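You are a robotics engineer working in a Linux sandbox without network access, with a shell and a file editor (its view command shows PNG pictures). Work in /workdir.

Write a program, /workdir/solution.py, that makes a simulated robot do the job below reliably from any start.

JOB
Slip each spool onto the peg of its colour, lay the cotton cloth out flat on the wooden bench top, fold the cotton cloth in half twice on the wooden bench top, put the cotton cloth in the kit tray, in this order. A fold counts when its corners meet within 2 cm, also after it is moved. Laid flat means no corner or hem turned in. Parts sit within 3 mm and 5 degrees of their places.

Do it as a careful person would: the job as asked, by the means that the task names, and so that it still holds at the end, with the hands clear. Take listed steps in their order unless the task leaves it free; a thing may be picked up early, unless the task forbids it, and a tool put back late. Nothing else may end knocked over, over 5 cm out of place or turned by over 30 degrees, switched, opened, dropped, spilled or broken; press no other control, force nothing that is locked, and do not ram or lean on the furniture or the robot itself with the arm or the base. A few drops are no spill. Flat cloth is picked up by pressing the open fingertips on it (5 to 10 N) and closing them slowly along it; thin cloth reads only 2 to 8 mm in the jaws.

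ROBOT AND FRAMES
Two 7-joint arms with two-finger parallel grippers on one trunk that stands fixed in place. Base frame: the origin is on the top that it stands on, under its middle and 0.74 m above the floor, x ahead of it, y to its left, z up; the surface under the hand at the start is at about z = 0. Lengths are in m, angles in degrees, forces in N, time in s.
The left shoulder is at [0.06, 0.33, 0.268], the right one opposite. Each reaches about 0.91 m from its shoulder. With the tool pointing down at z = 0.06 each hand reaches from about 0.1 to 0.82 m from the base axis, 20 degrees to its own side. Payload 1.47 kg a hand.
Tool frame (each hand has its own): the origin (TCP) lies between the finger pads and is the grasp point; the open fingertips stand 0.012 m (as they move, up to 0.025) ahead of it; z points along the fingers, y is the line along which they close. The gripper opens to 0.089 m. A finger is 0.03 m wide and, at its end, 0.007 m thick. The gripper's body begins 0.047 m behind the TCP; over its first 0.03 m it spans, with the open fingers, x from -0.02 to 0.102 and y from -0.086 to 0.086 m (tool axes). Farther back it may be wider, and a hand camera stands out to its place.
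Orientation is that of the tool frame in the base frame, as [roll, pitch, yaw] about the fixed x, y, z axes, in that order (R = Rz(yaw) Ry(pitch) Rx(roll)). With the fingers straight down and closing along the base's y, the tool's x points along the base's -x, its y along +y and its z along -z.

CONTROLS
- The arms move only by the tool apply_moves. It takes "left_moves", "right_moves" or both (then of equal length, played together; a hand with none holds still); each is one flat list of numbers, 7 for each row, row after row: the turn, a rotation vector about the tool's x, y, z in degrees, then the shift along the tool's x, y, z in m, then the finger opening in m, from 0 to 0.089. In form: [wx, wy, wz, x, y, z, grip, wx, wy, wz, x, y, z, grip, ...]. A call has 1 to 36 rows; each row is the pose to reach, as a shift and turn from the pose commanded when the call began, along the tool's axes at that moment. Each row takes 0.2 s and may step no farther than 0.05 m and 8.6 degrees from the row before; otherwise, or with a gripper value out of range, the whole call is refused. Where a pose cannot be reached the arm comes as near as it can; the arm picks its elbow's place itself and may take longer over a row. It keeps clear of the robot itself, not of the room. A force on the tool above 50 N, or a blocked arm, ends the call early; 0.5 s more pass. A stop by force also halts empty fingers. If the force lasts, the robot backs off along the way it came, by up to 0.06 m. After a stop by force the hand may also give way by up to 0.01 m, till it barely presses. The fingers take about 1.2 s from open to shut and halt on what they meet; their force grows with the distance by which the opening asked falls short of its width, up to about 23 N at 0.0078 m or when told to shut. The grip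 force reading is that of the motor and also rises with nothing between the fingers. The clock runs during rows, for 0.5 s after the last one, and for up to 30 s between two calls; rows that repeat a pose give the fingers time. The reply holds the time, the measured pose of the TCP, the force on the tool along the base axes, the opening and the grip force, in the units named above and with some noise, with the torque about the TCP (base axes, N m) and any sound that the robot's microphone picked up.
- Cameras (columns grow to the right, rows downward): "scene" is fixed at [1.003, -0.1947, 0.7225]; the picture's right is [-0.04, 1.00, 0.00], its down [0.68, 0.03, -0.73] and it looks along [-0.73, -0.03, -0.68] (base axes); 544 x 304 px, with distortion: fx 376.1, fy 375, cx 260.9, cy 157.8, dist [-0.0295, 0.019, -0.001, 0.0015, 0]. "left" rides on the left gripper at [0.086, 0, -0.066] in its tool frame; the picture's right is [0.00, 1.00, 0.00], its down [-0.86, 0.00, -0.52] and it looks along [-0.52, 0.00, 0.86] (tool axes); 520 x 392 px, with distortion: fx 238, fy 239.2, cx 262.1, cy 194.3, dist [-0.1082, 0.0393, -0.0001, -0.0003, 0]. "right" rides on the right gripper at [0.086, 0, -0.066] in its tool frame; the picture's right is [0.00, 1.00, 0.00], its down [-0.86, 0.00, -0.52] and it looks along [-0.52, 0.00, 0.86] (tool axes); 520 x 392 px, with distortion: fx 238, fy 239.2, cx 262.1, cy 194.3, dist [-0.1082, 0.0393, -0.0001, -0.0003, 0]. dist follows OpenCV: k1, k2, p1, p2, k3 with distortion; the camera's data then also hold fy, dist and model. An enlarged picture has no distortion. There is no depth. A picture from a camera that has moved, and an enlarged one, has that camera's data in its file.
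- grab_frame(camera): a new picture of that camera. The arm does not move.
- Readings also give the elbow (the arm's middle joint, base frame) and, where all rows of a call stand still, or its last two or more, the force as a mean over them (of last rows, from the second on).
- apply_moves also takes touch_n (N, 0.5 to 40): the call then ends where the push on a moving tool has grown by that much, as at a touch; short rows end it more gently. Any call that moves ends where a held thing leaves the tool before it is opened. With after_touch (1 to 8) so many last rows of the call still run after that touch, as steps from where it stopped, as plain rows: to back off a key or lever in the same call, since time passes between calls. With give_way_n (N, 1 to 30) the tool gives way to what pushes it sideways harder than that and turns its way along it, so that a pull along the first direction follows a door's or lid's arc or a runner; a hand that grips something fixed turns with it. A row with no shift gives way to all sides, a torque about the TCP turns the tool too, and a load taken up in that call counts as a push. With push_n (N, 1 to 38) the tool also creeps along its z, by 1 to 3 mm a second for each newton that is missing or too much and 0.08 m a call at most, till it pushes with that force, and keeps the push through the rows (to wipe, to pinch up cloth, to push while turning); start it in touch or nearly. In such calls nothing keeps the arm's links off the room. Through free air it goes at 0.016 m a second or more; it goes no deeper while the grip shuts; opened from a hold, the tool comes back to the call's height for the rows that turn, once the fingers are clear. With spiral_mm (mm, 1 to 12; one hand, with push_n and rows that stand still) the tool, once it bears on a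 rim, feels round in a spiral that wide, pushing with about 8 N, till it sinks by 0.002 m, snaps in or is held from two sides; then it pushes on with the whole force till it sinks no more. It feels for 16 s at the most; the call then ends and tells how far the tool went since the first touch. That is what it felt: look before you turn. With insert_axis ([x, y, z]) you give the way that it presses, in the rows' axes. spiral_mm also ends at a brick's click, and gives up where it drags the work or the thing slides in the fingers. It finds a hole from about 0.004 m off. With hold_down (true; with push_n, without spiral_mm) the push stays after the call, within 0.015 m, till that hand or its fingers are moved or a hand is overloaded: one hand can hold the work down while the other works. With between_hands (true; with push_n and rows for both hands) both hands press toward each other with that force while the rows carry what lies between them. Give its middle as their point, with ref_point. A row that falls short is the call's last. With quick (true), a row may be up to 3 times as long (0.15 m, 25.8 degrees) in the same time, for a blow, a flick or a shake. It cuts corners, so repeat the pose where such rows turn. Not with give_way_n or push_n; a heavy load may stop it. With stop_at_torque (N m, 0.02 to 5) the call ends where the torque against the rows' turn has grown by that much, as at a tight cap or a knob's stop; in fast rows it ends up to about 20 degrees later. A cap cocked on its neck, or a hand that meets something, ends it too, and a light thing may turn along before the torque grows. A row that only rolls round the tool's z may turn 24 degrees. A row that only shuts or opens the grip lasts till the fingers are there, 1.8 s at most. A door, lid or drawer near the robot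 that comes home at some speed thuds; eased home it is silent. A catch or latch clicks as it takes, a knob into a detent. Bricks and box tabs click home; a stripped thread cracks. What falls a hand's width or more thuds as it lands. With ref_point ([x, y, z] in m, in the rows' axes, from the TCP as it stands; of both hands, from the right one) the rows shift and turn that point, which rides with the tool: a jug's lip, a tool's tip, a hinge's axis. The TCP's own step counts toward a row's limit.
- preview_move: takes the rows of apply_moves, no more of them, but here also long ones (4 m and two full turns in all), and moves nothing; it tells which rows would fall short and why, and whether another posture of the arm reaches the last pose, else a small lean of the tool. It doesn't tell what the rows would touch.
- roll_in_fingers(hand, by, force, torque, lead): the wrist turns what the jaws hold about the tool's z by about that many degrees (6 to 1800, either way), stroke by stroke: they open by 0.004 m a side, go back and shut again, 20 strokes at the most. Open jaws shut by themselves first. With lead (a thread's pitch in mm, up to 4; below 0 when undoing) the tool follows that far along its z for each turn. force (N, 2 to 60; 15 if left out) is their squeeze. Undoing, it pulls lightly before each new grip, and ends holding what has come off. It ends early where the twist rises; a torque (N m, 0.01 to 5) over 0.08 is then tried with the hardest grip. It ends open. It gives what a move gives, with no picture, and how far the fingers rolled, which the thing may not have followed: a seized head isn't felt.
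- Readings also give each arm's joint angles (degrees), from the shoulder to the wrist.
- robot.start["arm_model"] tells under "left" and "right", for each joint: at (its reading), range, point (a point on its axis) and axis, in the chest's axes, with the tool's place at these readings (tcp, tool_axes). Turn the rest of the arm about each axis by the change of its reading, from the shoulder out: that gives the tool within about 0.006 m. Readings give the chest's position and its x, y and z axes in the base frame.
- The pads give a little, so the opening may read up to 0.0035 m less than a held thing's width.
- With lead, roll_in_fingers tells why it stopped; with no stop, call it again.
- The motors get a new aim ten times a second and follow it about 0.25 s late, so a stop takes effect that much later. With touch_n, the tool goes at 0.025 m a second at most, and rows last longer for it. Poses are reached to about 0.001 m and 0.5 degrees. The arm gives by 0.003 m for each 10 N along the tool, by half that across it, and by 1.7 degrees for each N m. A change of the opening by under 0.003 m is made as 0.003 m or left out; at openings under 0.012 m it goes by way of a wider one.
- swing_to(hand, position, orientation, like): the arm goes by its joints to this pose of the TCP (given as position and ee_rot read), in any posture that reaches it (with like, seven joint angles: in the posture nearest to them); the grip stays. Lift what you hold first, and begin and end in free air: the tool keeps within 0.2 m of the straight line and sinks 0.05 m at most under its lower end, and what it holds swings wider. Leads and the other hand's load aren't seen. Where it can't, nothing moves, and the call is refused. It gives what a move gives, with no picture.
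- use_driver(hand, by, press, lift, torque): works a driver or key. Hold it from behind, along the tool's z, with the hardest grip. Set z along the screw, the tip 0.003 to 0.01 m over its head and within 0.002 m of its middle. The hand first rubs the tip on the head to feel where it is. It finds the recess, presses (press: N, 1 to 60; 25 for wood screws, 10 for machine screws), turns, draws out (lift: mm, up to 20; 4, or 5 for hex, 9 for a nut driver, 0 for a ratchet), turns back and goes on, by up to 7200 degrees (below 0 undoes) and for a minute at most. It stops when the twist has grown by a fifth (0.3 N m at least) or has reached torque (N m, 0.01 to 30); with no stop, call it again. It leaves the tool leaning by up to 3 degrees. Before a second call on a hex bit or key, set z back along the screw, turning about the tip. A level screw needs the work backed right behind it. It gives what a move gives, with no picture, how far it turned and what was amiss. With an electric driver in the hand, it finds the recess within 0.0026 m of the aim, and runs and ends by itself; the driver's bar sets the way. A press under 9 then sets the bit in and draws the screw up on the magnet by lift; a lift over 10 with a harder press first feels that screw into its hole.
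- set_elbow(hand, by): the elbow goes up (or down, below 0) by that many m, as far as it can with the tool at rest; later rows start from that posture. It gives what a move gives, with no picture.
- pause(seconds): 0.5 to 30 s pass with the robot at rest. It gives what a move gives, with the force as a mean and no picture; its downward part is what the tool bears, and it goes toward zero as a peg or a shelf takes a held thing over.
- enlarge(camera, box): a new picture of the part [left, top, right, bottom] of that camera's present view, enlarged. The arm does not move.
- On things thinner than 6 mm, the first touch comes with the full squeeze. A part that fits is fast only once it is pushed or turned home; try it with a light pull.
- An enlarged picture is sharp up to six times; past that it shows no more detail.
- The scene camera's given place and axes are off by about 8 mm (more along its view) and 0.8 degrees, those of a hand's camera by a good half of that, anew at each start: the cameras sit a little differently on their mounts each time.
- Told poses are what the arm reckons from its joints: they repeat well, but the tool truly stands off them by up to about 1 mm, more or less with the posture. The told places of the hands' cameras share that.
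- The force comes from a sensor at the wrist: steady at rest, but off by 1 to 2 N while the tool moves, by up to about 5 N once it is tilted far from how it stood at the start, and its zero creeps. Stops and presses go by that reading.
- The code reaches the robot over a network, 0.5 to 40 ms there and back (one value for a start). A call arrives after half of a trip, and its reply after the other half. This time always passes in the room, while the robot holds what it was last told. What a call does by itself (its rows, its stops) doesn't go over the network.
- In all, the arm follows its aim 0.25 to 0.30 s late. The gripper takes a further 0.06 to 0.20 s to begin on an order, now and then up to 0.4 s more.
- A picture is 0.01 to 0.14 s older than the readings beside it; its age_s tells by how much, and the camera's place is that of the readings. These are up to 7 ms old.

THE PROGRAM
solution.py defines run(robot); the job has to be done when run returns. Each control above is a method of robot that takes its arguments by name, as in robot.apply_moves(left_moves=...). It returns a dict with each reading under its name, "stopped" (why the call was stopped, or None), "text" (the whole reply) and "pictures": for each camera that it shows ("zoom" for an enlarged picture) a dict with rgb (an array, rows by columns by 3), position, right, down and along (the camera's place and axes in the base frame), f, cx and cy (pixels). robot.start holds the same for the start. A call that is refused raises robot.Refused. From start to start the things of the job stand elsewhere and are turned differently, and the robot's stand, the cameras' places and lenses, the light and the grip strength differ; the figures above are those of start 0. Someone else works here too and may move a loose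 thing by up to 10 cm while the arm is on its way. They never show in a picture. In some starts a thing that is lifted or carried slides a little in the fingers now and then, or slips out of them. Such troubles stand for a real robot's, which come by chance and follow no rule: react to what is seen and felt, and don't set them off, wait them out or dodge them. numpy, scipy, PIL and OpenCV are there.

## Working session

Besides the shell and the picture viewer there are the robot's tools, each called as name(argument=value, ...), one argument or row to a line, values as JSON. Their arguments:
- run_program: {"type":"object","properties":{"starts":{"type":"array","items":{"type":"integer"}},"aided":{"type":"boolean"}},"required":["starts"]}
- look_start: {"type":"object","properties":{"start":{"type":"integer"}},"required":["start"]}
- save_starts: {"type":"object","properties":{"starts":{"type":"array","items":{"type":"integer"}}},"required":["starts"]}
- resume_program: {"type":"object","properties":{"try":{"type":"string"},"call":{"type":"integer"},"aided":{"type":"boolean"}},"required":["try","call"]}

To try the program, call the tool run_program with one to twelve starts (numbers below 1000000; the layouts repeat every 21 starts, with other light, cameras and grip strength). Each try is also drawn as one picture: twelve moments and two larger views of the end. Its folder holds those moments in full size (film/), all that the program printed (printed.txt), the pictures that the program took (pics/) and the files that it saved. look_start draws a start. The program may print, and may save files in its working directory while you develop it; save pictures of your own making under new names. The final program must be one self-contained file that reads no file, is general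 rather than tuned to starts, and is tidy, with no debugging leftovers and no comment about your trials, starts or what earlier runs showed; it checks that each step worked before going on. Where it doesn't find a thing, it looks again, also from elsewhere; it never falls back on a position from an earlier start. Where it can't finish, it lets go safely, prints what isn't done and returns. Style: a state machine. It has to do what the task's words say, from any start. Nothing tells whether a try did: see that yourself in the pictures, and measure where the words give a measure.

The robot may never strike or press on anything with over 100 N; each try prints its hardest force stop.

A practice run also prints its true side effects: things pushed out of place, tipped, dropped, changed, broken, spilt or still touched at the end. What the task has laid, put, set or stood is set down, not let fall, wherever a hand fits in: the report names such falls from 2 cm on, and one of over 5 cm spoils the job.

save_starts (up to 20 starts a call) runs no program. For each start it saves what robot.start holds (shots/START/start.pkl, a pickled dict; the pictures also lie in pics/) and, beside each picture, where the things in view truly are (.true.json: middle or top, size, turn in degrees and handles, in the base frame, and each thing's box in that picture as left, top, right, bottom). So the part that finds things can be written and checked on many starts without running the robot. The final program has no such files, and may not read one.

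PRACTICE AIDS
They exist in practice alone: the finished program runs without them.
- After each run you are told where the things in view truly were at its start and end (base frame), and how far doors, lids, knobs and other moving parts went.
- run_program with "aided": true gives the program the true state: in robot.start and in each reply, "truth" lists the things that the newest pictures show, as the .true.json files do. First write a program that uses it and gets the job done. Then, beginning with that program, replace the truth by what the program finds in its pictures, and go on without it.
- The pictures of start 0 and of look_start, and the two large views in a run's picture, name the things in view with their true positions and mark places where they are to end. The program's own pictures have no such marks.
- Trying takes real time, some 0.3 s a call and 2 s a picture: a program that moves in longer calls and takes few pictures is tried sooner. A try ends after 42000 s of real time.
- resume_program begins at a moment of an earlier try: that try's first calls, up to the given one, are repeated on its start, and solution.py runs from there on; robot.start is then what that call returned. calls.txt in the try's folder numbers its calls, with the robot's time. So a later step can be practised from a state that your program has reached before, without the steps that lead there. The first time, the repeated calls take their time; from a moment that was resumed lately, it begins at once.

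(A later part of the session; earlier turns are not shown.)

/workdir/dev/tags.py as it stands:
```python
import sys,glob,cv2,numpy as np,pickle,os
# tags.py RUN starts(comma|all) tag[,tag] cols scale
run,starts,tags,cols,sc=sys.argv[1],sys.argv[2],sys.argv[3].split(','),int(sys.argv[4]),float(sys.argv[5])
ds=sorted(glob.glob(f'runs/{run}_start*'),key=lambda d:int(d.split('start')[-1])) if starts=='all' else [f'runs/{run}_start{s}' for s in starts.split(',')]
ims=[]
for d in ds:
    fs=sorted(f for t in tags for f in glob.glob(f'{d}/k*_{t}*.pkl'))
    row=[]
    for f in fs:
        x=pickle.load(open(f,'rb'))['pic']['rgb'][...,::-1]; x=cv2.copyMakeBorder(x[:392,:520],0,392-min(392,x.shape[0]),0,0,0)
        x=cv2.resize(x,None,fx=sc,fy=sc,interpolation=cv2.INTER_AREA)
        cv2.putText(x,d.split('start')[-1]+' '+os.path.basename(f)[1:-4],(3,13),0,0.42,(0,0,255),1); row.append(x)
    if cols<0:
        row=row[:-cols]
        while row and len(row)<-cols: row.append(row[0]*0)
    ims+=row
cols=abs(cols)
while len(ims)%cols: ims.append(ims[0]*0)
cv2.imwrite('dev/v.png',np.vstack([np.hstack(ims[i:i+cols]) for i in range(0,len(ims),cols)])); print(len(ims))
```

```bash
cd /workdir; grep -v "swing" runs/032_start29/log.txt | cut -c1-200; python3 dev/tags.py 032 29 half,slid,enter,shut,over1,over2,down,done 5 0.68
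```

```text
  [4] t=239.7 r p=[0.6528, -0.2996, 0.107] o=[180, 6, 0] F=[-0.4, -0.1, -0.1] w=0.0 gf=11.3 j=[3, 27, 0, 103, 0, 44, 3]  
  [5] t=241.1 r p=[0.6519, -0.3004, 0.0095] o=[180, 6, 0] F=[-0.2, -0.2, 0.0] w=0.0 gf=22.0 j=[4, 37, -1, 105, -1, 32, 4]  
  [6] t=242.8 r p=[0.6391, -0.3007, 0.0108] o=[180, 6, 0] F=[0.4, -0.4, 0.0] w=0.0 gf=21.1 j=[3, 35, 0, 108, 0, 30, 3] touch_n=3 STOP stopped in row 6 (right hand): the force on the tool changed by as
FRONT 615 0.623
  [7] t=244.1 r p=[0.659, -0.3006, 0.0994] o=[180, 6, 0] F=[-0.2, -0.3, -0.2] w=0.0 gf=21.6 j=[3, 29, 0, 102, 0, 43, 3]  
  [8] t=245.3 r p=[0.6591, -0.3006, 0.1592] o=[180, 6, 0] F=[-0.2, -0.3, -0.4] w=0.0 gf=21.7 j=[3, 24, 0, 98, 0, 52, 3]  
  [11] t=250.8 l p=[0.2076, -0.0565, 0.0989] o=[178, 0, 0] F=[-0.3, 0.1, 0.0] w=0.0451 gf=0.1 j=[64, 1, 5, 139, 0, 39, 67]  
  [11] t=250.8 r p=[0.5311, -0.0652, 0.0978] o=[179, 0, 0] F=[-0.3, -0.5, -0.2] w=0.0451 gf=0.0 j=[29, 22, 1, 110, 0, 47, 31]  
  [12] t=252.8 l p=[0.208, -0.0562, 0.0315] o=[179, 0, 0] F=[-0.3, 0.1, 0.2] w=0.0451 gf=0.1 j=[64, 11, 5, 141, -3, 28, 70]  
  [12] t=252.8 r p=[0.5301, -0.0628, 0.0326] o=[179, 0, 0] F=[-0.3, -0.1, 0.0] w=0.0451 gf=0.1 j=[29, 29, 1, 112, 0, 39, 31]  
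  [13] t=259.4 l p=[0.2088, -0.0575, 0.0258] o=[179, 0, 0] F=[0.0, 1.2, 8.5] w=0.0022 gf=3.0 j=[63, 12, 5, 141, -3, 26, 70] push_n=7 
  [13] t=259.4 r p=[0.5324, -0.062, 0.0259] o=[179, 0, 0] F=[-1.2, -0.4, 7.8] w=0.0022 gf=7.6 j=[29, 30, 1, 111, -1, 38, 32] push_n=7 
  [14] t=260.9 l p=[0.2083, -0.0565, 0.0363] o=[179, 0, 0] F=[-0.3, 0.1, -0.1] w=0.0019 gf=27.3 j=[63, 11, 6, 140, -2, 29, 69]  
  [14] t=260.9 r p=[0.5307, -0.0631, 0.0353] o=[179, 0, 0] F=[-0.3, -0.3, -0.1] w=0.0022 gf=7.8 j=[29, 29, 1, 111, -1, 40, 32]  
PINCH ({'left': ([208, -56], 179, [-0.0, 0.0]), 'right': ([531, -65], 179, [-0.0, 0.0])}, [(0.0019, 27.3), (0.0022, 7.8)])
  [15] t=264.4 l p=[0.2686, -0.2145, 0.21] o=[-180, 0, 0] F=[-0.2, 0.1, -0.5] w=0.0019 gf=28.0 j=[62, 23, 8, 90, -4, 67, 72]  
  [15] t=264.4 r p=[0.59, -0.2152, 0.2095] o=[-180, 0, 0] F=[0.0, -0.6, -0.6] w=0.0022 gf=7.8 j=[16, 15, -5, 102, 2, 64, 11]  
  [16] t=269.3 l p=[0.2692, 0.0199, 0.0279] o=[180, 0, -10] F=[0.0, 0.1, 0.4] w=0.0019 gf=28.0 j=[50, 4, 7, 155, 23, 14, 34]  
  [16] t=269.3 r p=[0.5897, 0.0194, 0.0274] o=[180, 0, -10] F=[-0.3, 0.2, -0.1] w=0.0022 gf=7.7 j=[37, 50, -2, 75, -8, 61, 40]  
  [17] t=271.8 l p=[0.269, 0.055, 0.12] o=[-180, 0, 0] F=[-0.2, 0.1, 0.0] w=0.02 gf=0.0 j=[48, -14, 5, 151, 1, 43, 52]  
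  [17] t=271.8 r p=[0.5895, 0.0549, 0.1206] o=[180, 0, 0] F=[-0.6, -0.3, 0.0] w=0.0204 gf=0.0 j=[34, 43, 3, 73, -2, 64, 37]  
  [18] t=273.4 r p=[0.5894, 0.0547, 0.1585] o=[-180, 0, 0] F=[-0.4, 0.0, -0.1] w=0.0204 gf=0.1 j=[34, 41, 3, 70, -2, 69, 37]  
  [19] t=274.2 l p=[0.2691, 0.0548, 0.1597] o=[180, 0, 0] F=[-0.2, 0.3, -0.2] w=0.02 gf=0.1 j=[48, -19, 5, 148, 2, 51, 52]  
  [22] t=281.8 l p=[0.4781, 0.3678, 0.2695] o=[-175, 0, 0] F=[-0.4, 0.1, 0.0] w=0.0884 gf=0.0 j=[-5, -11, 0, 122, 0, 69, 0]  
  [22] t=281.8 r p=[0.3667, -0.0689, 0.4327] o=[-180, 17, 0] F=[-0.3, -0.1, -0.4] w=0.0888 gf=0.0 j=[45, -22, 2, 109, -12, 81, 48]  
ENDS [{'left': [254, 30], 'right': [249, -146]}, {'left': [603, 30], 'right': [608, -148]}]
TRUE ends call 23 [[251, -145, 1], [255, -144, 2], [611, -146, 2], [605, -142, 1]] open 0.51 top 0.008 spread [7, 360]
  [24] t=285.4 r p=[0.5393, -0.0579, 0.088] o=[180, 0, 0] F=[-0.3, -0.3, -0.2] w=0.0888 gf=0.0 j=[37, 25, -8, 108, 5, 48, 27]  
  [25] t=287.4 r p=[0.5412, -0.0595, 0.0222] o=[-180, 0, 0] F=[-0.1, 0.0, -0.2] w=0.0888 gf=0.2 j=[36, 33, -7, 108, 6, 39, 25]  
  [26] t=290.4 r p=[0.5676, -0.0584, 0.0138] o=[-180, 0, 0] F=[-2.1, 0.2, 5.0] w=0.0888 gf=0.1 j=[34, 37, -7, 102, 6, 41, 24] push_n=5 
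TRUE slide call 27 [[276, -147, 1], [280, -147, 2], [636, -145, 2], [631, -141, 1]] open 0.51 top 0.007 spread [6, 360]
  [28] t=292.1 r p=[0.5791, -0.0587, 0.0137] o=[-180, 0, 0] F=[-2.3, -0.2, 4.7] w=0.0888 gf=0.1 j=[33, 39, -7, 100, 6, 42, 23] push_n=5 
TRUE slide call 29 [[287, -148, 1], [292, -147, 2], [646, -146, -7], [641, -142, -6]] open 0.51 top 0.007 spread [6, 359]
  [30] t=294.1 r p=[0.5786, -0.0597, 0.1159] o=[-180, 0, 0] F=[-0.3, -0.1, -0.4] w=0.0888 gf=0.1 j=[34, 29, -8, 97, 4, 55, 24]  
  [31] t=297.1 r p=[0.4042, -0.057, 0.4337] o=[180, 17, 0] F=[-0.2, -0.1, -0.3] w=0.0888 gf=0.1 j=[43, -16, 1, 104, -12, 80, 46]  
ENDS [{'left': [285, 27], 'right': [285, -148]}, {'left': [635, 31], 'right': [641, -146]}]
TRUE ends call 32 [[287, -148, 1], [292, -147, 2], [646, -145, -7], [641, -142, -6]] open 0.51 top 0.008 spread [6, 359]
  [35] t=306.1 l p=[0.6688, 0.0789, 0.0882] o=[-6, -5, -52] F=[0.5, -0.1, 0.4] w=0.0696 gf=0.2 j=[6, 48, 2, 81, 58, 65, 149]  
  [35] t=306.1 r p=[0.6685, -0.1928, 0.088] o=[6, -6, 52] F=[0.1, -0.3, -0.5] w=0.0699 gf=0.1 j=[-4, 47, 0, 81, 54, 74, 144]  
  [36] t=308.9 l p=[0.6393, 0.0284, 0.0098] o=[-6, -5, -52] F=[0.5, 0.0, 0.6] w=0.0696 gf=0.1 j=[10, 53, 5, 85, 63, 56, 143]  
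  [36] t=308.9 r p=[0.6391, -0.1433, 0.0096] o=[6, -5, 52] F=[1.2, 0.6, 0.5] w=0.0696 gf=0.2 j=[0, 51, 3, 89, 59, 63, 137]  
TRUE enter call 38 [[287, -148, 1], [292, -147, 2], [646, -145, -7], [641, -142, -6]] open 0.51 top 0.008 spread [6, 359]
TRUE enter call 39 [[287, -148, 1], [292, -147, 2], [646, -145, -7], [641, -142, -6]] open 0.51 top 0.008 spread [6, 359]
  [40] t=311.6 l p=[0.6415, 0.0291, 0.0197] o=[-6, -5, -52] F=[4.8, 0.4, 0.6] w=0.0019 gf=27.9 j=[10, 52, 5, 85, 63, 56, 143]  
  [40] t=311.6 r p=[0.6414, -0.1453, 0.0188] o=[6, -5, 52] F=[4.8, -1.1, -1.4] w=0.0019 gf=28.2 j=[0, 50, 3, 89, 59, 63, 137]  
TRUE shut call 42 [[287, -148, 1], [292, -147, 2], [648, -138, 13], [642, -135, 11]] open 0.5 top 0.016 spread [7, 361]
TRUE shut call 43 [[287, -148, 1], [292, -147, 2], [648, -138, 13], [642, -135, 11]] open 0.5 top 0.016 spread [7, 361]
  [44] t=315.1 l p=[0.465, 0.0263, 0.1724] o=[-93, -4, -62] F=[0.6, -0.8, 0.6] w=0.0019 gf=28.5 j=[-2, 10, 19, 131, 79, 58, 47]  
  [44] t=315.1 r p=[0.4648, -0.1444, 0.1736] o=[93, -4, 62] F=[0.4, 0.4, -0.1] w=0.0019 gf=27.6 j=[-14, 7, 13, 133, 67, 71, 43]  
TRUE over1 call 45 [[287, -148, 1], [292, -147, 2], [464, -134, 175], [464, -132, 170]] open 0.28 top 0.175 spread [5, 249]
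  [46] t=317.8 l p=[0.3566, 0.0237, 0.0932] o=[-149, -1, -55] F=[0.5, -0.3, 0.5] w=0.0019 gf=28.2 j=[4, 4, 25, 150, 96, 46, -25]  
  [46] t=317.8 r p=[0.3561, -0.1429, 0.0928] o=[149, -1, 55] F=[0.2, 0.0, -0.2] w=0.0019 gf=27.9 j=[-11, -2, 16, 156, 76, 58, -27]  
TRUE over2 call 48 [[287, -148, 1], [292, -147, 2], [351, -135, 90], [353, -131, 87]] open 0.28 top 0.09 spread [5, 110]
TRUE over2 call 49 [[287, -148, 1], [292, -147, 2], [351, -135, 90], [352, -131, 87]] open 0.28 top 0.09 spread [5, 110]
  [50] t=320.6 l p=[0.2941, 0.0199, 0.0331] o=[180, 0, -48] F=[0.5, 0.0, 0.6] w=0.0019 gf=27.5 j=[11, 8, 29, 154, 113, 34, -69]  
  [50] t=320.6 r p=[0.2939, -0.14, 0.034] o=[180, 0, 48] F=[0.0, -0.4, -0.3] w=0.0019 gf=27.9 j=[-6, -1, 20, 165, 90, 46, -69]  
TRUE down call 52 [[287, -148, 1], [290, -147, 2], [290, -134, 28], [290, -130, 26]] open 0.26 top 0.028 spread [4, 31]
  [53] t=323.1 l p=[0.2936, 0.0654, 0.1149] o=[180, 0, -48] F=[0.2, -0.6, 0.2] w=0.0118 gf=0.1 j=[8, -20, 24, 164, 90, 46, -42]  
  [53] t=323.1 r p=[0.2932, -0.1853, 0.1156] o=[180, 0, 48] F=[0.2, -0.2, -0.5] w=0.0118 gf=0.1 j=[-12, -27, 12, 170, 65, 62, -48]  
  [54] t=324.1 r p=[0.294, -0.1854, 0.1605] o=[180, -8, 50] F=[0.5, 0.0, 0.0] w=0.0118 gf=0.1 j=[-16, -28, 11, 163, 55, 74, -38]  
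  [55] t=325.1 l p=[0.294, 0.0653, 0.1592] o=[180, 0, -48] F=[0.0, -0.2, 0.1] w=0.0118 gf=0.0 j=[8, -30, 22, 165, 81, 51, -30]  
  [58] t=332.5 l p=[0.4776, 0.3669, 0.2701] o=[-175, 0, 0] F=[-0.5, 0.2, 0.4] w=0.0888 gf=0.1 j=[-6, -11, 1, 122, 0, 69, -1]  
  [58] t=332.5 r p=[0.3123, -0.058, 0.2803] o=[-180, 17, 0] F=[-0.4, -0.1, 0.0] w=0.0884 gf=0.2 j=[52, -29, 2, 139, -14, 61, 60]  
TRUE done call 59 [[286, -148, 1], [289, -147, 2], [287, -147, 3], [291, -144, 4]] open 0.26 top 0.015 spread [2, 7]
20
```

View /workdir/dev/v.png

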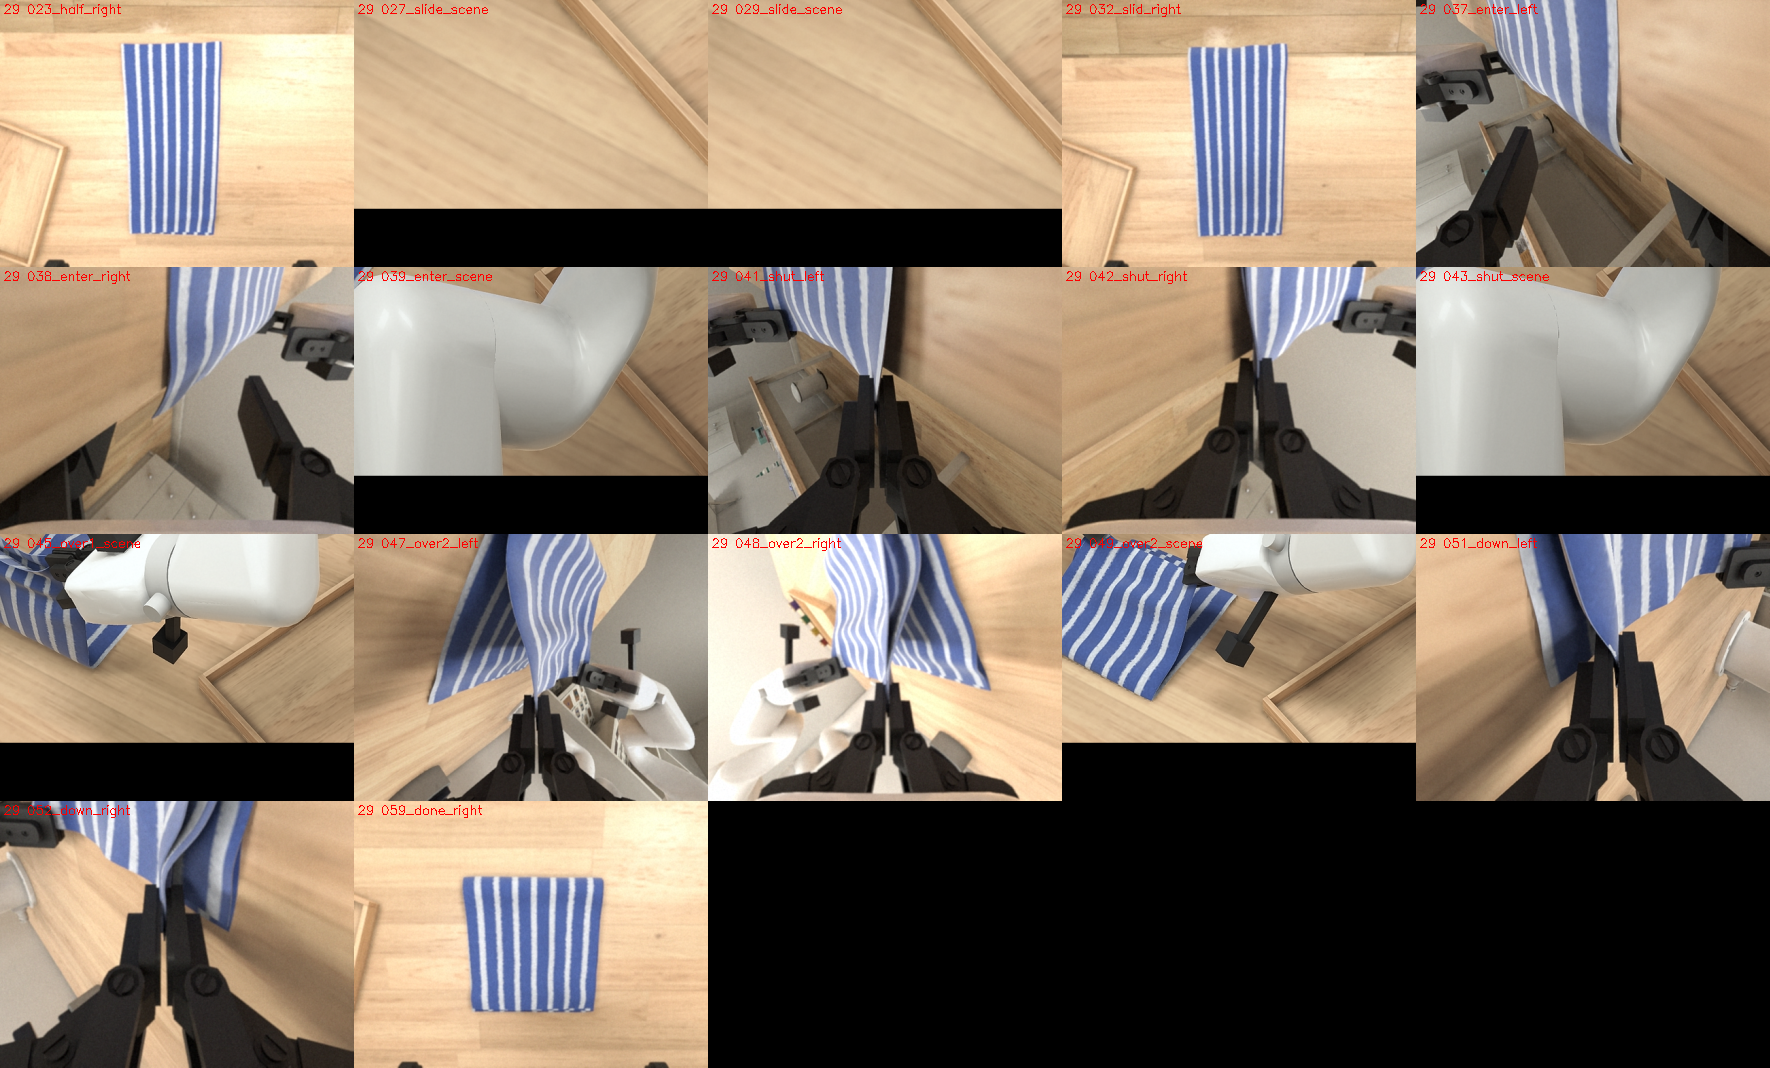

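```bash
cd /workdir
cat dev/lays.py; python3 dev/lays.py 027 | cut -c1-200 | head -90
```

```text
import sys,glob,re,numpy as np
for d in sorted(glob.glob(f'/workdir/runs/{sys.argv[1]}_start*'),key=lambda d:int(d.split('start')[-1])):
    L=open(d+'/log.txt').read().splitlines(); out=''; pos={}
    for l in L:
        m=re.match(r'  \[\d+\] t=\S+ (\w) .*?p=(\[.*?\])',l)
        if m:
            pos[m[1]]=np.array(eval(m[2]))
            if 'touch_n' in l and 'r' in pos and pos['l'][2]>0.3: span=np.linalg.norm(pos['l']-pos['r'])
        if l.startswith('PINCH ('): w=[x[0] for x in eval(l[6:])[1]]
        if l.startswith('LAY_BY (True'):
            x=eval(l[7:]); out+=f"\n {d.split('start')[-1]:>3} lay {x[5][1]:4} clean {x[2]:.2f} {x[4]:.2f} w {w[0]*1000:.1f} {w[1]*1000:.1f} span {span*1000:.0f} "
        if l.startswith('SMOOTH True'): out+=' s'
        if l.startswith('DRAW (True'): out+=' d'
        if l.startswith('SEEN inspect0'): sides=re.search(r"'sides', (\[.*?\]), 'gaps', (\[.*?\])",l); nxt=l.split('-> ')[-1]
        if l.startswith('TRUE inspect0'):
            out+=f" |{l.split()[3]}: {l.split('open')[1].split()[0]} "+(f"{min(eval(sides[1]))}/{max(eval(sides[2]))}" if sides else '')+(' OK' if nxt=='fold_once' else '')
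    print(out[out.find('\n')+1:] if '\n' in out else '')
   0 lay  180 clean 0.10 0.18 w 5.2 2.7 span 250  |144: 0.26 96/23 |165: 0.19 
   0 lay    0 clean 0.02 0.00 w 11.2 2.4 span 242  |182: 0.3 
   0 lay    0 clean 0.00 0.45 w 2.4 3.6 span 276  |199: 0.24  d |209: 0.27 
   0 lay  180 clean 0.15 0.08 w 11.6 2.7 span 285  |226: 0.8 280/11 |230: 0.8 279/10 |233: 0.8 279/10
   6 lay    0 clean 0.88 0.19 w 2.3 2.3 span 284  |85: 0.59 226/25
   6 lay  180 clean 0.94 0.82 w 2.3 2.3 span 328  |101: 0.89 319/24
   6 lay   15 clean 0.82 0.00 w 2.0 2.0 span 309  |117: 0.84 272/19
   6 lay  180 clean 0.94 0.91 w 2.0 2.0 span 325  |133: 0.94 325/29
   6 lay    0 clean 0.02 0.00 w 2.0 2.3 span 284  |150: 0.86 289/9 s |162: 0.86 280/9 s |170: 0.79 232/4
   6 lay  180 clean 0.96 0.47 w 2.3 2.3 span 328  |186: 0.87 306/19 |208: 0.29 88/14
   6 lay    0 clean 0.96 0.17 w 4.9 4.1 span 322  |224: 0.34 
   6 lay  180 clean 0.04 0.86 w 9.9 2.0 span 304  |240: 0.66 222/17
   7 lay    8 clean 0.40 0.43 w 1.9 1.9 span 333  |87: 0.83 290/19 s |99: 0.97 338/11 s |111: 0.98 341/10
   7 lay -172 clean 0.76 0.84 w 2.3 1.9 span 331  |127: 0.92 317/6
   7 lay    8 clean 0.92 0.51 w 2.3 1.9 span 329  |143: 0.85 295/10 s |155: 0.9 314/6 s |167: 0.96 324/11
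   7 lay -172 clean 0.95 0.95 w 2.3 2.3 span 331  |183: 0.9 314/5 s |195: 0.99 344/6 OK |275: 0.13 103/19 |278: 0.13 102/20 |281: 0.13 103/20 |285: 0.13 102/20 |288: 0.13 103/20

  13 lay    8 clean 0.00 0.01 w 3.5 2.4 span 201  |87: 0.52 
  13 lay -172 clean 0.00 0.89 w 1.5 2.0 span 230  |104: 0.9 306/22
  13 lay    8 clean 0.92 0.86 w 2.4 2.0 span 333  |120: 0.95 330/9 s |132: 0.98 339/8 s |144: 0.98 339/5
  13 lay -172 clean 0.94 0.73 w 2.0 2.4 span 329  |160: 0.91 314/5 s |172: 1.0 348/3 OK
  13 lay -172 clean 0.95 0.73 w 2.4 2.4 span 343  |224: 0.91 313/9 s |236: 0.96 333/5 s |248: 0.96 330/5
  13 lay    8 clean 0.79 0.93 w 2.4 2.0 span 333  |264: 0.92 312/6 s |276: 1.0 351/6 OK
  13 lay -172 clean 0.87 0.00 w 2.0 2.0 span 304  |370: 0.9 312/23
  13 lay    8 clean 0.78 0.00 w 3.3 2.4 span 325  |386: 0.88 295/9
  15 lay -172 clean 0.28 0.01 w 3.9 3.9 span 283  |108: 0.5 188/24 |129: 0.24 89/16
  15 lay -172 clean 0.50 0.00 w 2.8 3.1 span 335  |145: 0.41  |166: 0.26  |187: 0.21  |208: 0.21  |229: 0.21  |250: 0.22 
  16 lay    8 clean 0.02 0.58 w 2.3 2.3 span 325  |86: 0.83 273/11 s |100: 0.91 306/10 s |112: 0.95 313/25
  16 lay  180 clean 0.88 0.96 w 2.3 2.3 span 332  |128: 0.94 322/6 s |140: 0.99 345/4 OK
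  16 lay    0 clean 0.94 0.63 w 2.3 4.3 span 333  |209: 0.47 127/14
  16 lay  180 clean 0.77 0.84 w 2.3 1.6 span 344  |221: 0.94 328/4 s |233: 0.98 348/7 OK
  17 lay    8 clean 0.00 0.11 w 7.7 2.4 span 307  |86: 0.59 231/35
  17 lay -172 clean 0.56 0.94 w 1.9 1.9 span 304  |102: 0.84 304/7
  17 lay    8 clean 0.95 0.69 w 2.4 2.4 span 332  |118: 0.9 306/3 s |130: 0.94 333/4 s |142: 0.98 338/3
  17 lay -172 clean 0.96 0.86 w 1.9 1.9 span 320  |158: 0.88 292/6
  17 lay    8 clean 0.30 0.91 w 1.9 1.9 span 312  |174: 0.91 315/9 s |186: 0.99 348/5 OK
  17 lay    0 clean 0.95 0.00 w 2.4 2.4 span 329  |234: 0.46 71/31
  17 lay -172 clean 0.96 0.49 w 2.4 1.9 span 333  |250: 0.58 
  17 lay    8 clean 0.00 0.92 w 2.4 2.9 span 284  |267: 0.42 98/16
  17 lay -172 clean 0.76 0.01 w 2.4 2.9 span 322  |283: 0.43 
  22 lay    0 clean 0.78 0.15 w 2.6 1.9 span 320  |85: 0.89 308/3 s |97: 0.94 318/3 s |105: 0.94 321/9 d |121: 0.87 306/38
  22 lay    0 clean 0.86 0.26 w 1.9 1.9 span 312  |137: 0.86 289/5 s |149: 0.88 292/8 s |157: 0.89 287/28 d |173: 0.79 270/21
  22 lay    0 clean 0.22 0.44 w 1.9 1.9 span 318  |189: 0.86 277/9 s |201: 0.91 307/11 s |209: 0.91 285/9 d |225: 0.82 277/31
  22 lay    0 clean 0.61 0.90 w 1.6 2.6 span 324  |241: 0.92 318/10 s |253: 0.94 333/7 s |265: 0.95 325/9 d |280: 0.9 290/35
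  22 lay    0 clean 0.67 0.92 w 2.6 1.9 span 329  |296: 0.88 309/9 s |308: 0.95 332/6
  23 lay    0 clean 0.16 0.01 w 3.2 2.4 span 265  |85: 0.59 244/17
  23 lay  180 clean 0.32 0.94 w 3.6 2.4 span 225  |102: 0.67 269/5
  23 lay    0 clean 0.87 0.49 w 2.0 2.4 span 321  |118: 0.89 318/8 s |130: 0.94 331/8 s |142: 0.94 331/8
  23 lay  180 clean 0.93 0.89 w 2.4 2.4 span 329  |158: 0.88 314/5 s |170: 1.0 348/6 OK
  23 lay    0 clean 0.94 0.76 w 4.8 2.8 span 201  |260: 0.33 132/30
  23 lay    0 clean 0.96 0.00 w 3.6 2.4 span 313  |276: 0.41 145/38
  23 lay  180 clean 0.87 0.00 w 4.0 2.0 span 238  |293: 0.6 
  23 lay    0 clean 0.77 0.00 w 3.6 2.0 span 225  |310: 0.65 249/54
  23 lay  180 clean 0.00 0.17 w 2.8 2.0 span 209  |327: 0.55 216/26
  26 lay    8 clean 0.21 0.01 w 10.4 2.3 span 268  |115: 0.72 272/10 d |129: 0.71 275/45
  26 lay    8 clean 0.71 0.03 w 2.9 2.0 span 294  |146: 0.77 282/9 s |154: 0.78 294/13 |161: 0.78 293/14 |166: 0.77 294/14 |171: 0.77 294/14
  26 lay -172 clean 0.82 0.84 w 1.6 2.3 span 327  |186: 0.91 332/30
  26 lay    0 clean 0.75 0.00 w 2.3 2.0 span 309  |202: 0.85 283/14 s |214: 0.93 322/16
  29 lay    0 clean 0.64 0.26 w 3.0 1.9 span 290  |84: 0.83 285/8 s |96: 0.97 338/5 s |108: 0.98 339/5
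  29 lay  180 clean 0.92 0.84 w 2.2 1.9 span 318  |124: 0.97 337/6 s |136: 0.98 349/4 OK
  29 lay  180 clean 0.93 0.00 w 4.4 3.3 span 272  |189: 0.37 151/27
  29 lay  180 clean 0.22 0.53 w 3.7 11.5 span 303  |205: 0.28 99/14
  29 lay    0 clean 0.32 0.87 w 1.9 1.9 span 333  |221: 0.6 179/39
  29 lay  180 clean 0.00 0.91 w 2.2 2.2 span 253  |238: 0.63 230/15
  29 lay    0 clean 0.09 0.03 w 3.0 2.2 span 304  |254: 0.72 278/23
  29 lay  180 clean 0.00 0.44 w 1.5 1.9 span 309  |271: 0.68 236/19 |283: 0.68 235/19
```

```bash
cd /workdir; python3 dev/tags.py 027 all inspect0 -9 0.4
```

```text
108
```

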